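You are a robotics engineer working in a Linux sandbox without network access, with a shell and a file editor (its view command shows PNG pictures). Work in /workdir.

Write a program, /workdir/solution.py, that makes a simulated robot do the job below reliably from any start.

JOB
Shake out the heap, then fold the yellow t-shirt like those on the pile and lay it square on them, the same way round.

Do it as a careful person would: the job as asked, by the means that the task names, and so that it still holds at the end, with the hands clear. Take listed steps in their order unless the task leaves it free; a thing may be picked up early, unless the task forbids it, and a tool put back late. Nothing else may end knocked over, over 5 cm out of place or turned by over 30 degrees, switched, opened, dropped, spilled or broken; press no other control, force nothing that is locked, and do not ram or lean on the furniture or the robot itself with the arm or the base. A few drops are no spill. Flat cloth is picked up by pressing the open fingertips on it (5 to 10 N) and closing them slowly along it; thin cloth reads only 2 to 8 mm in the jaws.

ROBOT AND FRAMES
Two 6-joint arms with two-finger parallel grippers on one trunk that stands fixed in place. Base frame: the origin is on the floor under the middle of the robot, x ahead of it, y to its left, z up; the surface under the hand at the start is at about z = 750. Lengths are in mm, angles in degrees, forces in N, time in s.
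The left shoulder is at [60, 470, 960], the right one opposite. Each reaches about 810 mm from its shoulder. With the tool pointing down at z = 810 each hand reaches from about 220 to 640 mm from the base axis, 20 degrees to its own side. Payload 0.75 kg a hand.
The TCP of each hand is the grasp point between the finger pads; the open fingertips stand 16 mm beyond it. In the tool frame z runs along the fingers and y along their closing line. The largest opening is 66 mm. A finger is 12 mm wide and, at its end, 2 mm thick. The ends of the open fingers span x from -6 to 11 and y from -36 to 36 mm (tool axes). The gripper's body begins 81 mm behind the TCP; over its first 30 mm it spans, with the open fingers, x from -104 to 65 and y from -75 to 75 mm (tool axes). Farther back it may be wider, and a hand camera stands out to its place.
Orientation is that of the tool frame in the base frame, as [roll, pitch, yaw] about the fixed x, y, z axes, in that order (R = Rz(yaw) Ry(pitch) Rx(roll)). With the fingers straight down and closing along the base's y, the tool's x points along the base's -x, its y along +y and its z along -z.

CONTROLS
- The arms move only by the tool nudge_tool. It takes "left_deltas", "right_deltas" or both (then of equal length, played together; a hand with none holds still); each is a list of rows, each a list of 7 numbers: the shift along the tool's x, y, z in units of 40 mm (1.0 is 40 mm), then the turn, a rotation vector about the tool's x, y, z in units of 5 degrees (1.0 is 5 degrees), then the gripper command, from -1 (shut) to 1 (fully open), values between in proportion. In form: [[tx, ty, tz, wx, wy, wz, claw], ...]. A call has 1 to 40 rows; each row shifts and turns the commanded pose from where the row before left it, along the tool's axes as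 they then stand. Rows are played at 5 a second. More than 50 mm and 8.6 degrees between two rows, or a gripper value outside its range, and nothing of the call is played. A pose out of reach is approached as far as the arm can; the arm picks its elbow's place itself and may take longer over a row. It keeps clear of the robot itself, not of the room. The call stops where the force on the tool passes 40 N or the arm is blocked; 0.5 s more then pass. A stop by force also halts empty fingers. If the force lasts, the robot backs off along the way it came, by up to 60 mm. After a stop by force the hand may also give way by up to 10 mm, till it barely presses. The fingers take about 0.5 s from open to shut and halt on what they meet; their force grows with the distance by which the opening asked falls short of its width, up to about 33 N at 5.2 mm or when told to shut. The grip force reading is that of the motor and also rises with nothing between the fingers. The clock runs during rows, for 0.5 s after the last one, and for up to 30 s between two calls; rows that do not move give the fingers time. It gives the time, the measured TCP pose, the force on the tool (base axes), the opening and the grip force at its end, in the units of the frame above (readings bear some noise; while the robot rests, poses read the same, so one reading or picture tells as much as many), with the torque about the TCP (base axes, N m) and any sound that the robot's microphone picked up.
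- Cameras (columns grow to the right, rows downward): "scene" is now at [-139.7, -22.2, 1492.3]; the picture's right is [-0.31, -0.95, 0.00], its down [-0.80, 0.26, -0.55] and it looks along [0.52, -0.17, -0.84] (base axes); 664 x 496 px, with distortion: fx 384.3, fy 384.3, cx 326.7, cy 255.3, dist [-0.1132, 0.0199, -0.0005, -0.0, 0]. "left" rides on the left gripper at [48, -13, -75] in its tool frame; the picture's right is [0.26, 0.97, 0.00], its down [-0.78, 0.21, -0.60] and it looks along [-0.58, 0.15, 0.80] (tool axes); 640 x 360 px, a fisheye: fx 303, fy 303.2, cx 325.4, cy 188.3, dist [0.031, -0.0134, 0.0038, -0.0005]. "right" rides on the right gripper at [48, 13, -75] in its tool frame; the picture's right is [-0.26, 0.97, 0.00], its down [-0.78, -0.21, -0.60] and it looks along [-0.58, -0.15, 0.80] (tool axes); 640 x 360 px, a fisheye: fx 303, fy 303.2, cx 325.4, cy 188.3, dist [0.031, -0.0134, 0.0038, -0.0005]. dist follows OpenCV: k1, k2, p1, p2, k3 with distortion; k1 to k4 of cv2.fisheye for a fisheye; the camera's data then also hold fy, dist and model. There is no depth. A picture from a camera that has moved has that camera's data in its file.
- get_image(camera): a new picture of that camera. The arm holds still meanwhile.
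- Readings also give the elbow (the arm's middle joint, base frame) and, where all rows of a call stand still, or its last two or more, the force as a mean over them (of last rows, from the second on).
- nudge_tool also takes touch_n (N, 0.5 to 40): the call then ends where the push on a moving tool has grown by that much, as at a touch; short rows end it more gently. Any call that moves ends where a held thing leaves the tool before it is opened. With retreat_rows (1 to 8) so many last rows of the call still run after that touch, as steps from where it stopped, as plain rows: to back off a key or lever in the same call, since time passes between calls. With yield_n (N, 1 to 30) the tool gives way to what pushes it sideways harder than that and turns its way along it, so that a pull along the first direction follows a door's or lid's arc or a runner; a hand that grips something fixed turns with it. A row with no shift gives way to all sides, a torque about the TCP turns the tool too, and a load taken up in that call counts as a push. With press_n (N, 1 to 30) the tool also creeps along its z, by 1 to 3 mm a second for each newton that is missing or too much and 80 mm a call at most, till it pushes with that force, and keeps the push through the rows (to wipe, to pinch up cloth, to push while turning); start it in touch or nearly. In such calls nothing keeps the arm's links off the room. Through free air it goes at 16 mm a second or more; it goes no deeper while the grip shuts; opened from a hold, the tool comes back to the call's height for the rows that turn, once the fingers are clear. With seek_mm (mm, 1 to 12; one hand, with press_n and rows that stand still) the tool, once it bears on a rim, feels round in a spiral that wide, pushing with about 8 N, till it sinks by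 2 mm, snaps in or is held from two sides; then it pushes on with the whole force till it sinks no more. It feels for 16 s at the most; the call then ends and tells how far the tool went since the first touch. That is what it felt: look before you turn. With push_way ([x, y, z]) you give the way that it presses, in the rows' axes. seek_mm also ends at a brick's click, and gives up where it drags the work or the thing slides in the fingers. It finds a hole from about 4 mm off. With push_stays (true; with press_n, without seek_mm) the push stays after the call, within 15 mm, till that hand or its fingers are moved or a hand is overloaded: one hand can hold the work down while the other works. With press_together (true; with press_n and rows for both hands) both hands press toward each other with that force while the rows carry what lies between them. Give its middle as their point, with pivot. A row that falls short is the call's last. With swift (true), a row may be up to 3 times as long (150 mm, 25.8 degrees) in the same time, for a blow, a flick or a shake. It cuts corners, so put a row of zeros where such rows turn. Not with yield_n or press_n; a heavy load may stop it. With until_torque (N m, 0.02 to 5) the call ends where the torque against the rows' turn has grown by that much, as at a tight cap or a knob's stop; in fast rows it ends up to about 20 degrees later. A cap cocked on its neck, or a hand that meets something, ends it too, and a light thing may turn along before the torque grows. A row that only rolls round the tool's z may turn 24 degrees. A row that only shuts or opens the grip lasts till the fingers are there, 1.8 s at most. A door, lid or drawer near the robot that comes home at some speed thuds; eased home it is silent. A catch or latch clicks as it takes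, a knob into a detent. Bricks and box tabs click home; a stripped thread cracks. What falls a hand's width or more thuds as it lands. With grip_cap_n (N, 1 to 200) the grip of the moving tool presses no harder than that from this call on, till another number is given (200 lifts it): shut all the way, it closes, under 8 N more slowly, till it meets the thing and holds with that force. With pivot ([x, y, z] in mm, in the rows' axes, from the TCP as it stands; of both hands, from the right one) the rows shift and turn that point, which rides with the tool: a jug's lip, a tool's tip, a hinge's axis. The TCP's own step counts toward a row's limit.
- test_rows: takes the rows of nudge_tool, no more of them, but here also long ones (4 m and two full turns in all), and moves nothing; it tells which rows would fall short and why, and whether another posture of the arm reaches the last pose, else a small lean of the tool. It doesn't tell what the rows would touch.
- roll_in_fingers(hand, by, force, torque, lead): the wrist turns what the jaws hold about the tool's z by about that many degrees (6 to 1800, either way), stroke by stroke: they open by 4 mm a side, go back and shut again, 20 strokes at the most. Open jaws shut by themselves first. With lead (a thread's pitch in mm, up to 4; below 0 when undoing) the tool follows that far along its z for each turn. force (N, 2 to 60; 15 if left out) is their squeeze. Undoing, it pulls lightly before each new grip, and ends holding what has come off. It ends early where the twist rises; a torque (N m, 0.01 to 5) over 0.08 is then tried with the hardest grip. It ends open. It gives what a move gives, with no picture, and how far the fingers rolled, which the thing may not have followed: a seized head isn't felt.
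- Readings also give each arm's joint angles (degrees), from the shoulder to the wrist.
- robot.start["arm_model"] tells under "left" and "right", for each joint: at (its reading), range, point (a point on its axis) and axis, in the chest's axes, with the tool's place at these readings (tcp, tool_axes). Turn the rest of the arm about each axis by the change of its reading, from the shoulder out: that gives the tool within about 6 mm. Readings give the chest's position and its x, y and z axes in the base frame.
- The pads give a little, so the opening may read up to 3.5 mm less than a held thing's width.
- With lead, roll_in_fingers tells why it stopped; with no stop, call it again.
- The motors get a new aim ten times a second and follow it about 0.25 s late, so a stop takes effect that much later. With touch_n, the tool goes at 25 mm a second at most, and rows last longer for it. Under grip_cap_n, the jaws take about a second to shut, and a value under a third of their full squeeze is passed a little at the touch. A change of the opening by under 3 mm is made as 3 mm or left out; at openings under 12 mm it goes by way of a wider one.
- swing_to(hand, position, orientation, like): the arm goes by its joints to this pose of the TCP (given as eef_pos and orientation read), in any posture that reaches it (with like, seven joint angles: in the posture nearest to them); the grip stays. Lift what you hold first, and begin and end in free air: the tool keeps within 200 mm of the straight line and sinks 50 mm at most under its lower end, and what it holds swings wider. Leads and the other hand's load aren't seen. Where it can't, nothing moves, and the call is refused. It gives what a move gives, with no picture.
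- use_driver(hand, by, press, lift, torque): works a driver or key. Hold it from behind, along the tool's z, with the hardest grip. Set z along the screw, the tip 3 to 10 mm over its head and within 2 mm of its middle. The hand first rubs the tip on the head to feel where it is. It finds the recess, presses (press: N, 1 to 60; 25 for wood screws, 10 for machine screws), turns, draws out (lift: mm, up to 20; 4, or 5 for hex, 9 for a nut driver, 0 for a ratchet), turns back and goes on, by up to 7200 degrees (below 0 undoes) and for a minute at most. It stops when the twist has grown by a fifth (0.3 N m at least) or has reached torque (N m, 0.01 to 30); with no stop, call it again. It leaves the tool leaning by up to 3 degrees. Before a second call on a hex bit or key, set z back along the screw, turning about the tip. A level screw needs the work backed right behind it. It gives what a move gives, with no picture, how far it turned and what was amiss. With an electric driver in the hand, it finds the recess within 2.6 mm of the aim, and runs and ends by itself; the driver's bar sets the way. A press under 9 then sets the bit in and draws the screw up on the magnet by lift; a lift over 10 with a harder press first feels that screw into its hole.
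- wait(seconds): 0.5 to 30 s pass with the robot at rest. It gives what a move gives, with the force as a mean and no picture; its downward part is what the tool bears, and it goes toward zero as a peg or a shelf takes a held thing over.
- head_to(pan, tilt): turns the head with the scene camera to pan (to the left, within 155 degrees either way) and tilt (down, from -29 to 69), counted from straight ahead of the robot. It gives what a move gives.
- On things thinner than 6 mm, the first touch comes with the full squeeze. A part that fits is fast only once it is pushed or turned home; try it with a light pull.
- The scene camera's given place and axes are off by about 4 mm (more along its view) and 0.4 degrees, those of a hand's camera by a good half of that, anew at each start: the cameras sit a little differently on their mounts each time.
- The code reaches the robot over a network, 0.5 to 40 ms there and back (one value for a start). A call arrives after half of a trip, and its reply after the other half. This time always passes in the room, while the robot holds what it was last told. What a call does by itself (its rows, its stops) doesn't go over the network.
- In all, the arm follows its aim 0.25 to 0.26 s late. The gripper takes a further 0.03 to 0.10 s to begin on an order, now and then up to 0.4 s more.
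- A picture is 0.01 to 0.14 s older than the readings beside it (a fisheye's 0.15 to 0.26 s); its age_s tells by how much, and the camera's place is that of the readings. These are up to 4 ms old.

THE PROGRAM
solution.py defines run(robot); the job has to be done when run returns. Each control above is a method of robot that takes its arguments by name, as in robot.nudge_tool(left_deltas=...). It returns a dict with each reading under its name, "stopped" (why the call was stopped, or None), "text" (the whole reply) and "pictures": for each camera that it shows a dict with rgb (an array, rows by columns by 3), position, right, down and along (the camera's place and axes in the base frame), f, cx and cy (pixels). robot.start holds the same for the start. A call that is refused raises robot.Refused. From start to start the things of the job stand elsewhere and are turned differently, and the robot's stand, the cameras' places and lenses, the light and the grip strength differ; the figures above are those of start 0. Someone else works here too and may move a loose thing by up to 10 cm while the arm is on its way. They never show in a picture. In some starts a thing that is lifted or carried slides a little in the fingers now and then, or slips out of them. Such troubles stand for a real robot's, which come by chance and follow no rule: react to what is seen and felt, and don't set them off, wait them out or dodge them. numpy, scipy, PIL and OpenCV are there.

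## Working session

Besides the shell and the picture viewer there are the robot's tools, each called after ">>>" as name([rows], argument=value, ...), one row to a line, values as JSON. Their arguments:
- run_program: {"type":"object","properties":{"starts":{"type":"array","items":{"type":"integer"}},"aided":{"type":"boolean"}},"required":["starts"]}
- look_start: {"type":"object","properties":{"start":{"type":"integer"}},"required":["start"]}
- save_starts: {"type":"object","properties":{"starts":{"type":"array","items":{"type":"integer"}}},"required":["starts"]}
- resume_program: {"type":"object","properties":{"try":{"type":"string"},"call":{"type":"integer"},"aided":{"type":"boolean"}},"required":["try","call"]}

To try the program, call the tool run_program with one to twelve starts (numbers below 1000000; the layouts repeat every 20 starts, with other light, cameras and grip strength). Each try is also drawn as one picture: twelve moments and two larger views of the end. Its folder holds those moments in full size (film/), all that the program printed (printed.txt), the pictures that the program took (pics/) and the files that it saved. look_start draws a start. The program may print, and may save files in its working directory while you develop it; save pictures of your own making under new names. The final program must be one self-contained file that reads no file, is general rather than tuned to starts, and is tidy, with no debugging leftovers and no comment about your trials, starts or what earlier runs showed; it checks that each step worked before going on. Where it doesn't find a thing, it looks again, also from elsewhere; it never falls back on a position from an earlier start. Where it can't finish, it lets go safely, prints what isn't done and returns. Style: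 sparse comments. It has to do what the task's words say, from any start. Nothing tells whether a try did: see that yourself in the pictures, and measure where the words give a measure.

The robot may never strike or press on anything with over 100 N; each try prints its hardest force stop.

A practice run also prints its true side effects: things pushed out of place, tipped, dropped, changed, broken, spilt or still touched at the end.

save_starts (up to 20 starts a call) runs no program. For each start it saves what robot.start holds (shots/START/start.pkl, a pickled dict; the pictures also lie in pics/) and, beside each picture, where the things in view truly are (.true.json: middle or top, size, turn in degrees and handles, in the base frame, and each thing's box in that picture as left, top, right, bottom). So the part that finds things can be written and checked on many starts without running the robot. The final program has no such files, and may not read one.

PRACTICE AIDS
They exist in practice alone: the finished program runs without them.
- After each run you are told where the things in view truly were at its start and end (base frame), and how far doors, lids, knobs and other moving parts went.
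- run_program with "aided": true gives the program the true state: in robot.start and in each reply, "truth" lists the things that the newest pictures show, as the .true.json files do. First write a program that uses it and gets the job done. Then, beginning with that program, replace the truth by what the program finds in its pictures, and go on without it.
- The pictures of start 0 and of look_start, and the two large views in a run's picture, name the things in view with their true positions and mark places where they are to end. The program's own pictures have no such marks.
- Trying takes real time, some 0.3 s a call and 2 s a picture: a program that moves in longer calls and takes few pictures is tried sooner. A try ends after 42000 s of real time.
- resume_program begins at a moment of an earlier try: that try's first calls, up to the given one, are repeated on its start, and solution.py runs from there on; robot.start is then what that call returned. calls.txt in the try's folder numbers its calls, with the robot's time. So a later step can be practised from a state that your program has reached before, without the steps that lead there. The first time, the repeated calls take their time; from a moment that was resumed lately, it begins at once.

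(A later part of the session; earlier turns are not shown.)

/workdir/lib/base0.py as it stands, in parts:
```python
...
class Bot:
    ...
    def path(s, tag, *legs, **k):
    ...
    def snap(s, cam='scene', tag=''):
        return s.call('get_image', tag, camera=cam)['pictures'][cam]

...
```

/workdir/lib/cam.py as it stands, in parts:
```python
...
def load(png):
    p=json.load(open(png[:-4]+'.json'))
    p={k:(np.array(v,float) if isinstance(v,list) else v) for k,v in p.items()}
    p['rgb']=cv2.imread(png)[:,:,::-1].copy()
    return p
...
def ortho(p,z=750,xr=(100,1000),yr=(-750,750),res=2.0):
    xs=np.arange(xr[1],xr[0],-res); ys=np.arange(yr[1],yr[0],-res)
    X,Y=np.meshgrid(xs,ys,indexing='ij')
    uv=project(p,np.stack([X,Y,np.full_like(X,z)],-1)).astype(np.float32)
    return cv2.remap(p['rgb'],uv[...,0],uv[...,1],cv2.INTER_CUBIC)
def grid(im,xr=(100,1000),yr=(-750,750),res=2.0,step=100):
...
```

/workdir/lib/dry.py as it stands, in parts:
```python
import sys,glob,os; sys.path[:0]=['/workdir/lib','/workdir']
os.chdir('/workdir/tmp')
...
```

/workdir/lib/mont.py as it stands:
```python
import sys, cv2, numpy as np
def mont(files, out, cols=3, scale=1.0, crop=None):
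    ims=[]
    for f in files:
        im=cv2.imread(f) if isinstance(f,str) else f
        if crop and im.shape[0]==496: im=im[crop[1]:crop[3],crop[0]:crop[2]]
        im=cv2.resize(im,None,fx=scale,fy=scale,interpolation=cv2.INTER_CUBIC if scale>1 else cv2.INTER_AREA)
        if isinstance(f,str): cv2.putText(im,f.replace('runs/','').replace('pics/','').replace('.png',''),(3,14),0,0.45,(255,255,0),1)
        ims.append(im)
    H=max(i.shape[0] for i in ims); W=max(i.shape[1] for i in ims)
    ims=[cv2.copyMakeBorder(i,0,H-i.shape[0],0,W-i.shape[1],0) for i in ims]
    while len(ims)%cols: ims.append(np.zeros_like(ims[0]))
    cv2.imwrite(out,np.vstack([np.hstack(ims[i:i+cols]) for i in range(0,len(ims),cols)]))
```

>>> run_program(starts=[0,1,3,4,7,11,14,19,9,16,13,18], aided=true)

```text
start 0: the program ran to its end; ended at 100 s after 58 calls; force stops 1, the hardest at 46 N; side effects: none; picture: runs/006_start0/film.png
truly, at the start (base frame, mm): t-shirt middle [338.0, -33.0, 780.0], its own corners (two of the hem, then the upper outer ends) [[312.0, -38.0, 762.0], [333.0, -50.0, 751.0], [383.0, -129.0, 751.0], [327.0, 71.0, 766.0]], the middle of its top edge [391.0, -21.0, 752.0], 22% lying open; folded t-shirt middle [400.0, -419.0, 793.0], turned -99.0 degrees; folded t-shirt middle [401.0, -425.0, 772.0], turned -100.0 degrees; shirt board middle [400.0, -417.0, 756.0], turned -99.0 degrees
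truly, at the end (base frame, mm): t-shirt middle [389.0, -411.0, 817.0], its own corners (two of the hem, then the upper outer ends) [[513.0, -323.0, 788.0], [417.0, -467.0, 805.0], [359.0, -377.0, 826.0], [422.0, -384.0, 808.0]], the middle of its top edge [478.0, -466.0, 807.0], 28% lying open; folded t-shirt middle [400.0, -419.0, 793.0], turned -99.0 degrees; folded t-shirt middle [401.0, -425.0, 772.0], turned -100.0 degrees; shirt board middle [400.0, -417.0, 756.0], turned -99.0 degrees

start 1: the program ran to its end; ended at 107 s after 68 calls; force stops 0; side effects: none; picture: runs/006_start1/film.png
truly, at the start (base frame, mm): t-shirt middle [488.0, -6.0, 780.0], its own corners (two of the hem, then the upper outer ends) [[462.0, -9.0, 762.0], [482.0, -23.0, 751.0], [527.0, -105.0, 751.0], [484.0, 98.0, 766.0]], the middle of its top edge [542.0, 2.0, 752.0], 22% lying open; folded t-shirt middle [458.0, -376.0, 793.0], turned -65.0 degrees; folded t-shirt middle [459.0, -378.0, 772.0], turned -66.0 degrees; shirt board middle [457.0, -375.0, 756.0], turned -65.0 degrees
truly, at the end (base frame, mm): t-shirt middle [435.0, -341.0, 813.0], its own corners (two of the hem, then the upper outer ends) [[505.0, -234.0, 790.0], [550.0, -417.0, 816.0], [418.0, -307.0, 828.0], [407.0, -289.0, 801.0]], the middle of its top edge [543.0, -285.0, 803.0], 29% lying open; folded t-shirt middle [458.0, -376.0, 793.0], turned -65.0 degrees; folded t-shirt middle [459.0, -378.0, 772.0], turned -66.0 degrees

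start 3: the program ran to its end; ended at 103 s after 65 calls; force stops 0; side effects: none; picture: runs/006_start3/film.png
truly, at the start (base frame, mm): t-shirt middle [410.0, -9.0, 780.0], its own corners (two of the hem, then the upper outer ends) [[392.0, -28.0, 762.0], [416.0, -27.0, 751.0], [502.0, -63.0, 751.0], [343.0, 70.0, 766.0]], the middle of its top edge [448.0, 31.0, 752.0], 21% lying open; folded t-shirt middle [420.0, -435.0, 793.0], turned -60.0 degrees; folded t-shirt middle [420.0, -437.0, 772.0], turned -62.0 degrees; shirt board middle [419.0, -434.0, 756.0], turned -61.0 degrees
truly, at the end (base frame, mm): t-shirt middle [397.0, -365.0, 809.0], its own corners (two of the hem, then the upper outer ends) [[477.0, -304.0, 803.0], [486.0, -485.0, 805.0], [408.0, -332.0, 815.0], [430.0, -329.0, 810.0]], the middle of its top edge [412.0, -280.0, 816.0], 28% lying open; folded t-shirt middle [420.0, -436.0, 793.0], turned -61.0 degrees; folded t-shirt middle [420.0, -437.0, 772.0], turned -62.0 degrees; shirt board middle [419.0, -434.0, 756.0], turned -61.0 degrees

start 4: the program ran to its end; ended at 99 s after 59 calls; force stops 0; side effects: none; picture: runs/006_start4/film.png
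truly, at the start (base frame, mm): t-shirt middle [422.0, 59.0, 780.0], its own corners (two of the hem, then the upper outer ends) [[399.0, 47.0, 762.0], [423.0, 40.0, 751.0], [493.0, -21.0, 751.0], [383.0, 155.0, 766.0]], the middle of its top edge [471.0, 85.0, 752.0], 22% lying open; folded t-shirt middle [456.0, -353.0, 793.0], turned -64.0 degrees; folded t-shirt middle [456.0, -356.0, 772.0], turned -65.0 degrees; shirt board middle [455.0, -352.0, 756.0], turned -65.0 degrees
truly, at the end (base frame, mm): t-shirt middle [442.0, -324.0, 813.0], its own corners (two of the hem, then the upper outer ends) [[504.0, -183.0, 781.0], [526.0, -345.0, 806.0], [414.0, -304.0, 827.0], [442.0, -275.0, 808.0]], the middle of its top edge [548.0, -314.0, 805.0], 28% lying open; folded t-shirt middle [456.0, -353.0, 793.0], turned -64.0 degrees

start 7: the program ran to its end; ended at 106 s after 68 calls; force stops 0; side effects: none; picture: runs/006_start7/film.png
truly, at the start (base frame, mm): t-shirt middle [362.0, -95.0, 780.0], its own corners (two of the hem, then the upper outer ends) [[336.0, -97.0, 762.0], [355.0, -112.0, 751.0], [397.0, -195.0, 751.0], [362.0, 9.0, 766.0]], the middle of its top edge [417.0, -89.0, 752.0], 22% lying open; folded t-shirt middle [371.0, -383.0, 793.0], turned -73.0 degrees; folded t-shirt middle [373.0, -379.0, 772.0], turned -74.0 degrees; shirt board middle [371.0, -382.0, 756.0], turned -74.0 degrees
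truly, at the end (base frame, mm): t-shirt middle [353.0, -367.0, 814.0], its own corners (two of the hem, then the upper outer ends) [[419.0, -264.0, 796.0], [422.0, -387.0, 814.0], [373.0, -412.0, 814.0], [326.0, -306.0, 793.0]], the middle of its top edge [445.0, -340.0, 816.0], 26% lying open; folded t-shirt middle [380.0, -407.0, 793.0], turned -68.0 degrees; folded t-shirt middle [373.0, -379.0, 772.0], turned -74.0 degrees; shirt board middle [371.0, -382.0, 756.0], turned -74.0 degrees

start 11: the program ran to its end; ended at 99 s after 66 calls; force stops 0; side effects: none; picture: runs/006_start11/film.png
truly, at the start (base frame, mm): t-shirt middle [330.0, 48.0, 780.0], its own corners (two of the hem, then the upper outer ends) [[306.0, 37.0, 762.0], [329.0, 30.0, 751.0], [395.0, -36.0, 751.0], [296.0, 146.0, 766.0]], the middle of its top edge [380.0, 71.0, 752.0], 22% lying open; folded t-shirt middle [424.0, -392.0, 793.0], turned -80.0 degrees; folded t-shirt middle [427.0, -385.0, 772.0], turned -81.0 degrees; shirt board middle [423.0, -391.0, 756.0], turned -80.0 degrees
truly, at the end (base frame, mm): t-shirt middle [409.0, -376.0, 819.0], its own corners (two of the hem, then the upper outer ends) [[480.0, -317.0, 813.0], [469.0, -468.0, 805.0], [431.0, -344.0, 824.0], [386.0, -288.0, 814.0]], the middle of its top edge [508.0, -364.0, 805.0], 26% lying open; folded t-shirt middle [424.0, -393.0, 793.0], turned -79.0 degrees; folded t-shirt middle [427.0, -385.0, 772.0], turned -81.0 degrees; shirt board middle [423.0, -391.0, 756.0], turned -80.0 degrees

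start 14: the program ran to its end; ended at 103 s after 58 calls; force stops 0; side effects: none; picture: runs/006_start14/film.png
truly, at the start (base frame, mm): t-shirt middle [444.0, -133.0, 780.0], its own corners (two of the hem, then the upper outer ends) [[420.0, -144.0, 762.0], [443.0, -152.0, 751.0], [511.0, -215.0, 751.0], [408.0, -36.0, 766.0]], the middle of its top edge [493.0, -109.0, 752.0], 22% lying open; folded t-shirt middle [383.0, -439.0, 793.0], turned -80.0 degrees; folded t-shirt middle [386.0, -432.0, 772.0], turned -81.0 degrees; shirt board middle [382.0, -438.0, 756.0], turned -80.0 degrees
truly, at the end (base frame, mm): t-shirt middle [460.0, 75.0, 766.0], its own corners (two of the hem, then the upper outer ends) [[537.0, 71.0, 758.0], [561.0, -32.0, 752.0], [476.0, 98.0, 762.0], [387.0, 207.0, 759.0]], the middle of its top edge [560.0, 64.0, 777.0], 30% lying open; folded t-shirt middle [383.0, -439.0, 793.0], turned -80.0 degrees; folded t-shirt middle [386.0, -432.0, 772.0], turned -81.0 degrees; shirt board middle [382.0, -438.0, 756.0], turned -80.0 degrees

start 19: the program ran to its end; ended at 114 s after 67 calls; force stops 0; side effects: none; picture: runs/006_start19/film.png
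truly, at the start (base frame, mm): t-shirt middle [450.0, -186.0, 780.0], its own corners (two of the hem, then the upper outer ends) [[423.0, -186.0, 762.0], [441.0, -203.0, 751.0], [472.0, -290.0, 751.0], [462.0, -83.0, 766.0]], the middle of its top edge [504.0, -188.0, 752.0], 22% lying open; folded t-shirt middle [401.0, -467.0, 793.0], turned -90.0 degrees; folded t-shirt middle [403.0, -467.0, 772.0], turned -91.0 degrees; shirt board middle [401.0, -466.0, 756.0], turned -91.0 degrees
truly, at the end (base frame, mm): t-shirt middle [482.0, 68.0, 764.0], its own corners (two of the hem, then the upper outer ends) [[544.0, 89.0, 757.0], [549.0, -2.0, 762.0], [510.0, 77.0, 776.0], [501.0, 106.0, 761.0]], the middle of its top edge [595.0, 55.0, 752.0], 28% lying open; folded t-shirt middle [401.0, -467.0, 793.0], turned -90.0 degrees; folded t-shirt middle [403.0, -467.0, 772.0], turned -91.0 degrees; shirt board middle [401.0, -466.0, 756.0], turned -91.0 degrees

start 9: the program ran to its end; ended at 105 s after 64 calls; force stops 0; side effects: none; picture: runs/006_start9/film.png
truly, at the start (base frame, mm): t-shirt middle [445.0, -23.0, 780.0], its own corners (two of the hem, then the upper outer ends) [[419.0, -27.0, 762.0], [439.0, -40.0, 751.0], [488.0, -120.0, 751.0], [436.0, 81.0, 766.0]], the middle of its top edge [499.0, -13.0, 752.0], 22% lying open; folded t-shirt middle [382.0, -354.0, 793.0], turned -94.0 degrees; folded t-shirt middle [384.0, -356.0, 772.0], turned -95.0 degrees; shirt board middle [382.0, -352.0, 756.0], turned -94.0 degrees
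truly, at the end (base frame, mm): t-shirt middle [296.0, -308.0, 798.0], its own corners (two of the hem, then the upper outer ends) [[231.0, -135.0, 761.0], [355.0, -190.0, 753.0], [330.0, -345.0, 817.0], [247.0, -246.0, 778.0]], the middle of its top edge [391.0, -352.0, 811.0], 33% lying open; folded t-shirt middle [382.0, -354.0, 793.0], turned -94.0 degrees; folded t-shirt middle [384.0, -356.0, 772.0], turned -95.0 degrees

start 16: the program ran to its end; ended at 104 s after 57 calls; force stops 1, the hardest at 54 N; side effects: none; picture: runs/006_start16/film.png
truly, at the start (base frame, mm): t-shirt middle [374.0, 48.0, 780.0], its own corners (two of the hem, then the upper outer ends) [[351.0, 34.0, 762.0], [375.0, 29.0, 751.0], [449.0, -28.0, 751.0], [330.0, 142.0, 766.0]], the middle of its top edge [421.0, 76.0, 752.0], 22% lying open; folded t-shirt middle [493.0, -350.0, 793.0], turned -104.0 degrees; folded t-shirt middle [494.0, -352.0, 772.0], turned -105.0 degrees; shirt board middle [493.0, -348.0, 756.0], turned -104.0 degrees
truly, at the end (base frame, mm): t-shirt middle [474.0, -357.0, 825.0], its own corners (two of the hem, then the upper outer ends) [[607.0, -369.0, 813.0], [518.0, -446.0, 818.0], [488.0, -322.0, 829.0], [513.0, -362.0, 838.0]], the middle of its top edge [547.0, -415.0, 818.0], 23% lying open

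start 13: the program ran to its end; ended at 120 s after 68 calls; force stops 0; side effects: none; picture: runs/006_start13/film.png
truly, at the start (base frame, mm): t-shirt middle [505.0, 41.0, 780.0], its own corners (two of the hem, then the upper outer ends) [[479.0, 39.0, 762.0], [498.0, 24.0, 751.0], [541.0, -59.0, 751.0], [504.0, 145.0, 766.0]], the middle of its top edge [560.0, 47.0, 752.0], 22% lying open; folded t-shirt middle [471.0, -340.0, 793.0], turned -66.0 degrees; folded t-shirt middle [472.0, -341.0, 772.0], turned -68.0 degrees; shirt board middle [470.0, -339.0, 756.0], turned -67.0 degrees
truly, at the end (base frame, mm): t-shirt middle [497.0, -332.0, 827.0], its own corners (two of the hem, then the upper outer ends) [[541.0, -256.0, 816.0], [519.0, -349.0, 805.0], [546.0, -353.0, 806.0], [562.0, -233.0, 794.0]], the middle of its top edge [571.0, -303.0, 835.0], 22% lying open; painted panel middle [43.0, -797.0, 758.0], turned 180.0 degrees

start 18: the program ran to its end; ended at 108 s after 65 calls; force stops 0; side effects: none; picture: runs/006_start18/film.png
truly, at the start (base frame, mm): t-shirt middle [423.0, 74.0, 780.0], its own corners (two of the hem, then the upper outer ends) [[398.0, 69.0, 762.0], [419.0, 57.0, 751.0], [472.0, -20.0, 751.0], [410.0, 177.0, 766.0]], the middle of its top edge [477.0, 87.0, 752.0], 22% lying open; folded t-shirt middle [503.0, -331.0, 793.0], turned -106.0 degrees; folded t-shirt middle [503.0, -332.0, 772.0], turned -107.0 degrees; shirt board middle [503.0, -329.0, 756.0], turned -107.0 degrees
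truly, at the end (base frame, mm): t-shirt middle [487.0, -329.0, 820.0], its own corners (two of the hem, then the upper outer ends) [[566.0, -228.0, 768.0], [559.0, -436.0, 805.0], [353.0, -313.0, 770.0], [605.0, -260.0, 799.0]], the middle of its top edge [460.0, -398.0, 815.0], 26% lying open
```

```bash
cd /workdir; ls runs/006_start0 runs/006_start0/pics | tr '\n' ' '; cat > lib/show.py <<'E'
"""python3 lib/show.py RUN tags starts [x0 x1 y0 y1 z res]  -> tmp/o.png ; rows = starts, cols = tags"""
import sys,glob,re,os; sys.path.insert(0,'/workdir/lib')
import cam, cv2, numpy as np
from mont import mont
def shots(d):
    tags=[l.split()[2] if not l.split()[2]=='dt' else '-' for l in open(d+'/log.txt') if l.startswith('#') and 'get_image' in l]
    fs=[f for f in sorted(glob.glob(d+'/pics/*.png')) if not os.path.basename(f).startswith('000')]
    return list(zip(tags,fs))
def get(d,tag):
    k=0
    if ':' in tag: tag,k=tag.split(':'); k=int(k)
    L=[f for t,f in shots(d) if t==tag]
    return L[k] if -len(L)<=k<len(L) else None
def tile(d,tag,box,z,res):
    f=get(d,tag); xr,yr=box[:2],box[2:]
    if f is None: return np.zeros((int((xr[1]-xr[0])/res),int((yr[1]-yr[0])/res),3),np.uint8)
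    im=cam.grid(cam.ortho(cam.load(f),z=z,xr=xr,yr=yr,res=res),xr,yr,res)[:,:,::-1].copy()
    cv2.putText(im,d.split('start')[-1]+' '+tag,(35,32),0,0.6,(255,0,0),2); return im
if __name__=='__main__':
    run,tags,starts=sys.argv[1],sys.argv[2].split(','),sys.argv[3].split(',')
    a=[float(x) for x in sys.argv[4:]]
    box=[int(x) for x in a[:4]] if a else [210,730,-180,340]; z=a[4] if len(a)>4 else 758; res=a[5] if len(a)>5 else 1.6
    cols=int(a[6]) if len(a)>6 else 6
    mont([tile(f'/workdir/runs/{run}_start{s}',t,box,z,res) for s in starts for t in tags],'/workdir/tmp/o.png',cols)
E
python3 lib/show.py 006 afterB,strip,packet 0,4,14,16,1,7,19,13,3,11,9,18
```

```text
runs/006_start0: calls.txt film film.png log.txt pics printed.txt solution.py  runs/006_start0/pics: 000_left.json 000_left.png 000_right.json 000_right.png 000_scene.json 000_scene.png 016_scene.json 016_scene.png 034_scene.json 034_scene.png 046_scene.json 046_scene.png 052_scene.json 052_scene.png 057_scene.json 057_scene.png 060_right.json 060_right.png 064_scene.json 064_scene.png 067_scene.json 067_scene.png 070_scene.json 070_scene.png 071_right.json 071_right.png 
```

View /workdir/tmp/o.png

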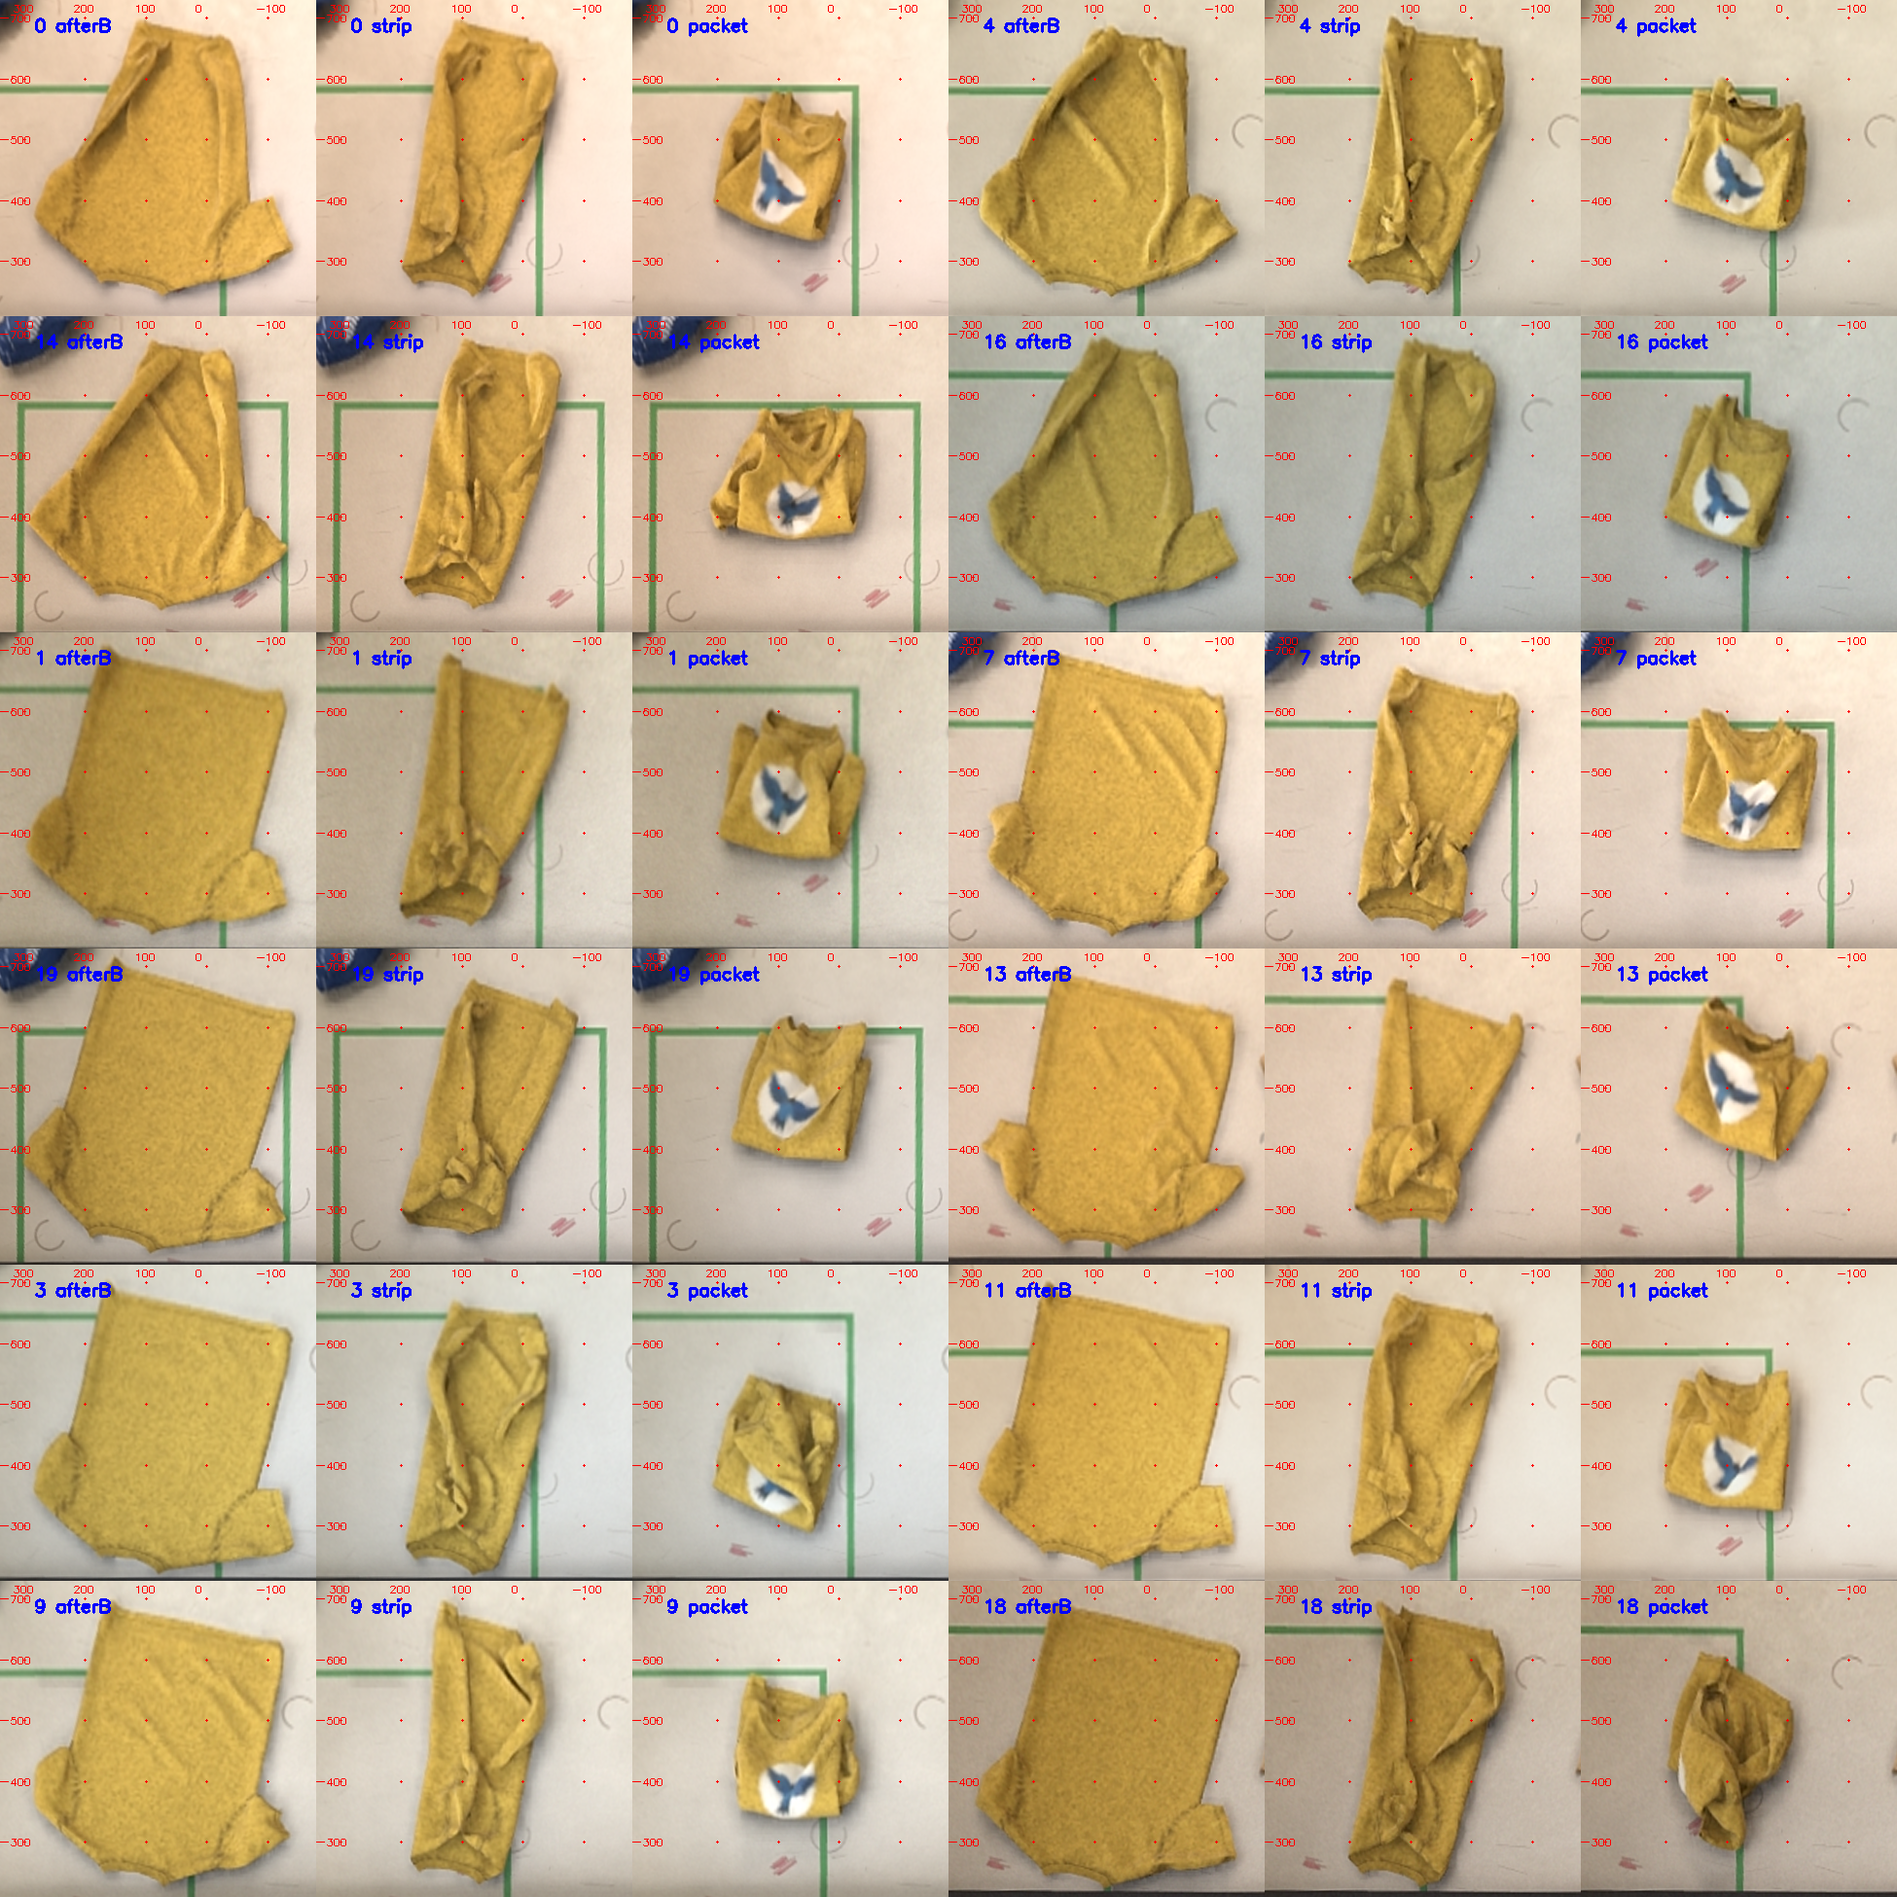

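```bash
cd /workdir; ls; ls runs | tail -20; wc -l lib/*.py; cat lib/base0.py
```

```text
lib
pics
runs
shots
solution.py
start0
tmp
005_start0
005_start1
005_start11
005_start14
005_start19
005_start3
005_start4
005_start7
006_start0
006_start1
006_start11
006_start13
006_start14
006_start16
006_start18
006_start19
006_start3
006_start4
006_start7
006_start9
  141 lib/base0.py
   33 lib/cam.py
   22 lib/dry.py
  141 lib/exp1.py
   40 lib/fake.py
   13 lib/mont.py
   24 lib/show.py
   20 lib/t1.py
  101 lib/vis0.py
  535 total
import time, json, pickle
import numpy as np
from scipy.spatial.transform import Rotation as Rot

SH = {'left': np.array([60., 470, 960]), 'right': np.array([60., -470, 960])}
S = {'left': 1, 'right': -1}
DOWN = np.diag([-1., 1, -1])
KNOWN = ('clock', 'left_', 'right_', 'chest', 'head pan', 'left joints allow', 'right joints allow')

def rot(axis, deg):
    a = np.asarray(axis, float)
    return Rot.from_rotvec(a / np.linalg.norm(a) * np.radians(deg)).as_matrix()

def unit(v):
    v = np.asarray(v, float); return v / (np.linalg.norm(v) + 1e-9)

def dirv(a):
    return np.array([np.cos(np.radians(a)), np.sin(np.radians(a))])

def ang(v):
    return np.degrees(np.arctan2(v[1], v[0]))

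def ori(yaw, tilt):
    return rot([0, 0, 1], yaw) @ rot([0, -1, 0], tilt) @ DOWN

def radial(h, p):
    return np.degrees(np.arctan2(p[1] - SH[h][1], p[0] - SH[h][0]))

def need(h, p, yaw, lo=0, lim=590):
    ts = np.arange(lo, 120, 1.)
    d = np.array([np.linalg.norm(np.asarray(p) - 216 * ori(yaw, t)[:, 2] - SH[h]) for t in ts])
    return ts[np.argmax(d < lim)] if (d < lim).any() else ts[np.argmin(d)]

def P(h, p, g, yaw=None, lo=0):
    yaw = radial(h, p) if yaw is None else yaw
    return np.array(p, float), ori(yaw, need(h, p, yaw, lo)), g

LOG = open('log.txt', 'w')
def print(*a):
    LOG.write(' '.join(str(x) for x in a) + '\n'); LOG.flush()

def lean(b, t):
    return rot([*dirv(b - 90), 0], t)

def P2(h, p, g, yaw, lo=0, lim=590):
    b = radial(h, p)
    for t in np.arange(lo, 80, 1.):
        R = lean(b, t) @ ori(yaw, 0)
        if np.linalg.norm(np.asarray(p) - 216 * R[:, 2] - SH[h]) < lim: break
    return np.array(p, float), R, g

class Bot:
    def __init__(s, robot):
        s.r = robot; s.last = robot.start; s.truth = robot.start.get('truth'); s.n = 0
        s.cmd = {h: s.pose(h) for h in SH}
        s.grip = {h: s.last[h + '_gripper_width'] / 33 - 1 if s.last[h + '_gripper_width'] > 12 else -1 for h in SH}
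    def pose(s, h):
        R = Rot.from_euler('xyz', s.last[h + '_orientation'], degrees=True).as_matrix()
        return np.array(s.last[h + '_eef_pos'], float) + 16 * R[:, 2], R
    def err(s, h):
        return s.pose(h)[0] - s.cmd[h][0]
    def shirt(s):
        return [t for t in s.truth if t['name'] == 't-shirt'][0]
    def call(s, name, tag='', **k):
        t = time.time(); r = getattr(s.r, name)(**k); s.n += 1
        if 'left_eef_pos' in r: s.last = r
        if r.get('truth') and any(t['name'] == 't-shirt' for t in r['truth']): s.truth = r['truth']
        print(f'#{s.n}', name, tag, 'dt %.0f' % (time.time() - t), time.strftime('%H:%M'), 'clock', r.get('clock'), 'stop', r.get('stopped'))
        for l in r['text'].split('\n'):
            if not l.startswith(KNOWN) and l != 'taken': print('    TEXT', l)
        if 'left_eef_pos' in r:
            for h in SH:
                if h + '_deltas' not in k: continue
                p, R = s.pose(h)
                print('   ', h[0], np.round(p), 'err', np.round(p - s.cmd[h][0]), np.round(np.degrees(Rot.from_matrix(R @ s.cmd[h][1].T).as_rotvec()), 1), 'F', s.last[h + '_contact_force'], 'w', s.last[h + '_gripper_width'], s.last[h + '_finger_force'])
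        for t in r.get('truth', []) or []:
            if t.get('name') == 't-shirt': print('    T', np.array(t['own_corners'], int).tolist(), t['neck'], t['lies_open'], t['top_z'])
        return r
    def path(s, tag, *legs, **k):
        rows = {h: [] for h in SH}
        used = [h for h in SH if any(h in l for l in legs)]
        big = 3 if k.get('swift') else 1
        for leg in legs:
            n = leg.get('n', 1)
            goal = {h: leg.get(h, (*s.cmd[h], s.grip[h])) for h in used}
            goal = {h: (g(s, h) if callable(g) else g) for h, g in goal.items()}
            for h, (p, R, g) in goal.items():
                p0, R0 = s.cmd[h]
                d = np.linalg.norm((p - 16 * R[:, 2]) - (p0 - 16 * R0[:, 2]))
                n = max(n, d / leg.get('step', 46 * big), np.degrees(Rot.from_matrix(R0.T @ R).magnitude()) / (8.3 * big))
            n = int(np.ceil(n - 1e-6))
            for h, (p, R, g) in goal.items():
                p0, R0 = s.cmd[h]; w = Rot.from_matrix(R0.T @ R).as_rotvec() / n
                Rc = R0; g0 = s.grip[h]
                for i in range(n):
                    Rn = Rc @ Rot.from_rotvec(w).as_matrix()
                    d = (p - p0) / n - 16 * (Rn[:, 2] - Rc[:, 2])
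                    rows[h].append([float(x) for x in (*(Rc.T @ d / 40), *(np.degrees(w) / 5), np.clip(g0 + (g - g0) * (i + 1) / n, -1, 1))])
                    Rc = Rn
                s.cmd[h] = (np.array(p, float), R); s.grip[h] = g
        for i in range(0, len(rows[used[0]]), 40):
            r = s.call('nudge_tool', tag, **{h + '_deltas': rows[h][i:i + 40] for h in used}, **k)
            if r['stopped']: break
        if r['stopped'] or any(np.linalg.norm(s.err(h)) > 45 for h in used):
            print('    RESYNC')
            for h in used: s.cmd[h] = s.pose(h)
        return r
    def snap(s, cam='scene', tag=''):
        return s.call('get_image', tag, camera=cam)['pictures'][cam]

def by(d=(0, 0, 0), g=None, back=0):
    return lambda s, h: (s.cmd[h][0] + np.array(d, float) - back * s.cmd[h][1][:, 2], s.cmd[h][1], s.grip[h] if g is None else g)

def pinch(b, G, width=46, z=742, rows=3, yaw={}, lo=15, above=850):
    g = width / 33 - 1
    T = {h: P(h, [*G[h], z], g, yaw.get(h), lo) for h in G}
    b.path('above', {h: (np.array([*G[h], above]), T[h][1], g) for h in G})
    b.path('down', {h: (T[h][0] + [0, 0, 25], T[h][1], g) for h in G}, T)
    b.path('shut', dict({h: by((0, 0, 4), -1) for h in G}, n=rows), {})

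def release(b, hands, g=0.2):
    b.path('open', {h: by(g=g) for h in hands}, {h: by((0, 0, 25), back=50) for h in hands}, {h: by((0, 0, 45)) for h in hands})

def park(b):
    b.path('park', {h: P(h, [280, S[h] * 500, 1030], 0.4, yaw=-S[h] * 10) for h in SH}, swift=True)

def pair(c, half, z, a=0, lo=0):
    n = dirv(a + 90)
    return {h: P(h, [*(np.array(c, float) + S[h] * half * n), z], -1, lo=lo) for h in SH}

def stretch(b, c, half, z, a=0, lo=55, step=30, most=290):
    n = dirv(a + 90)
    while half < most:
        half += step
        b.path('stretch', pair(c, half, z, a, lo))
        pull = (b.err('right') - b.err('left'))[:2] @ n
        if pull > 16: return half - (pull - 8) / 2
    return half

def shake(b, c, half, z, a=0, lo=55):
    b.path('shake', *[l for dz in (60, -50, 60, -50) for l in (pair(c, half, z + dz, a, lo), {})], pair(c, half, z, a, lo), swift=True)
```

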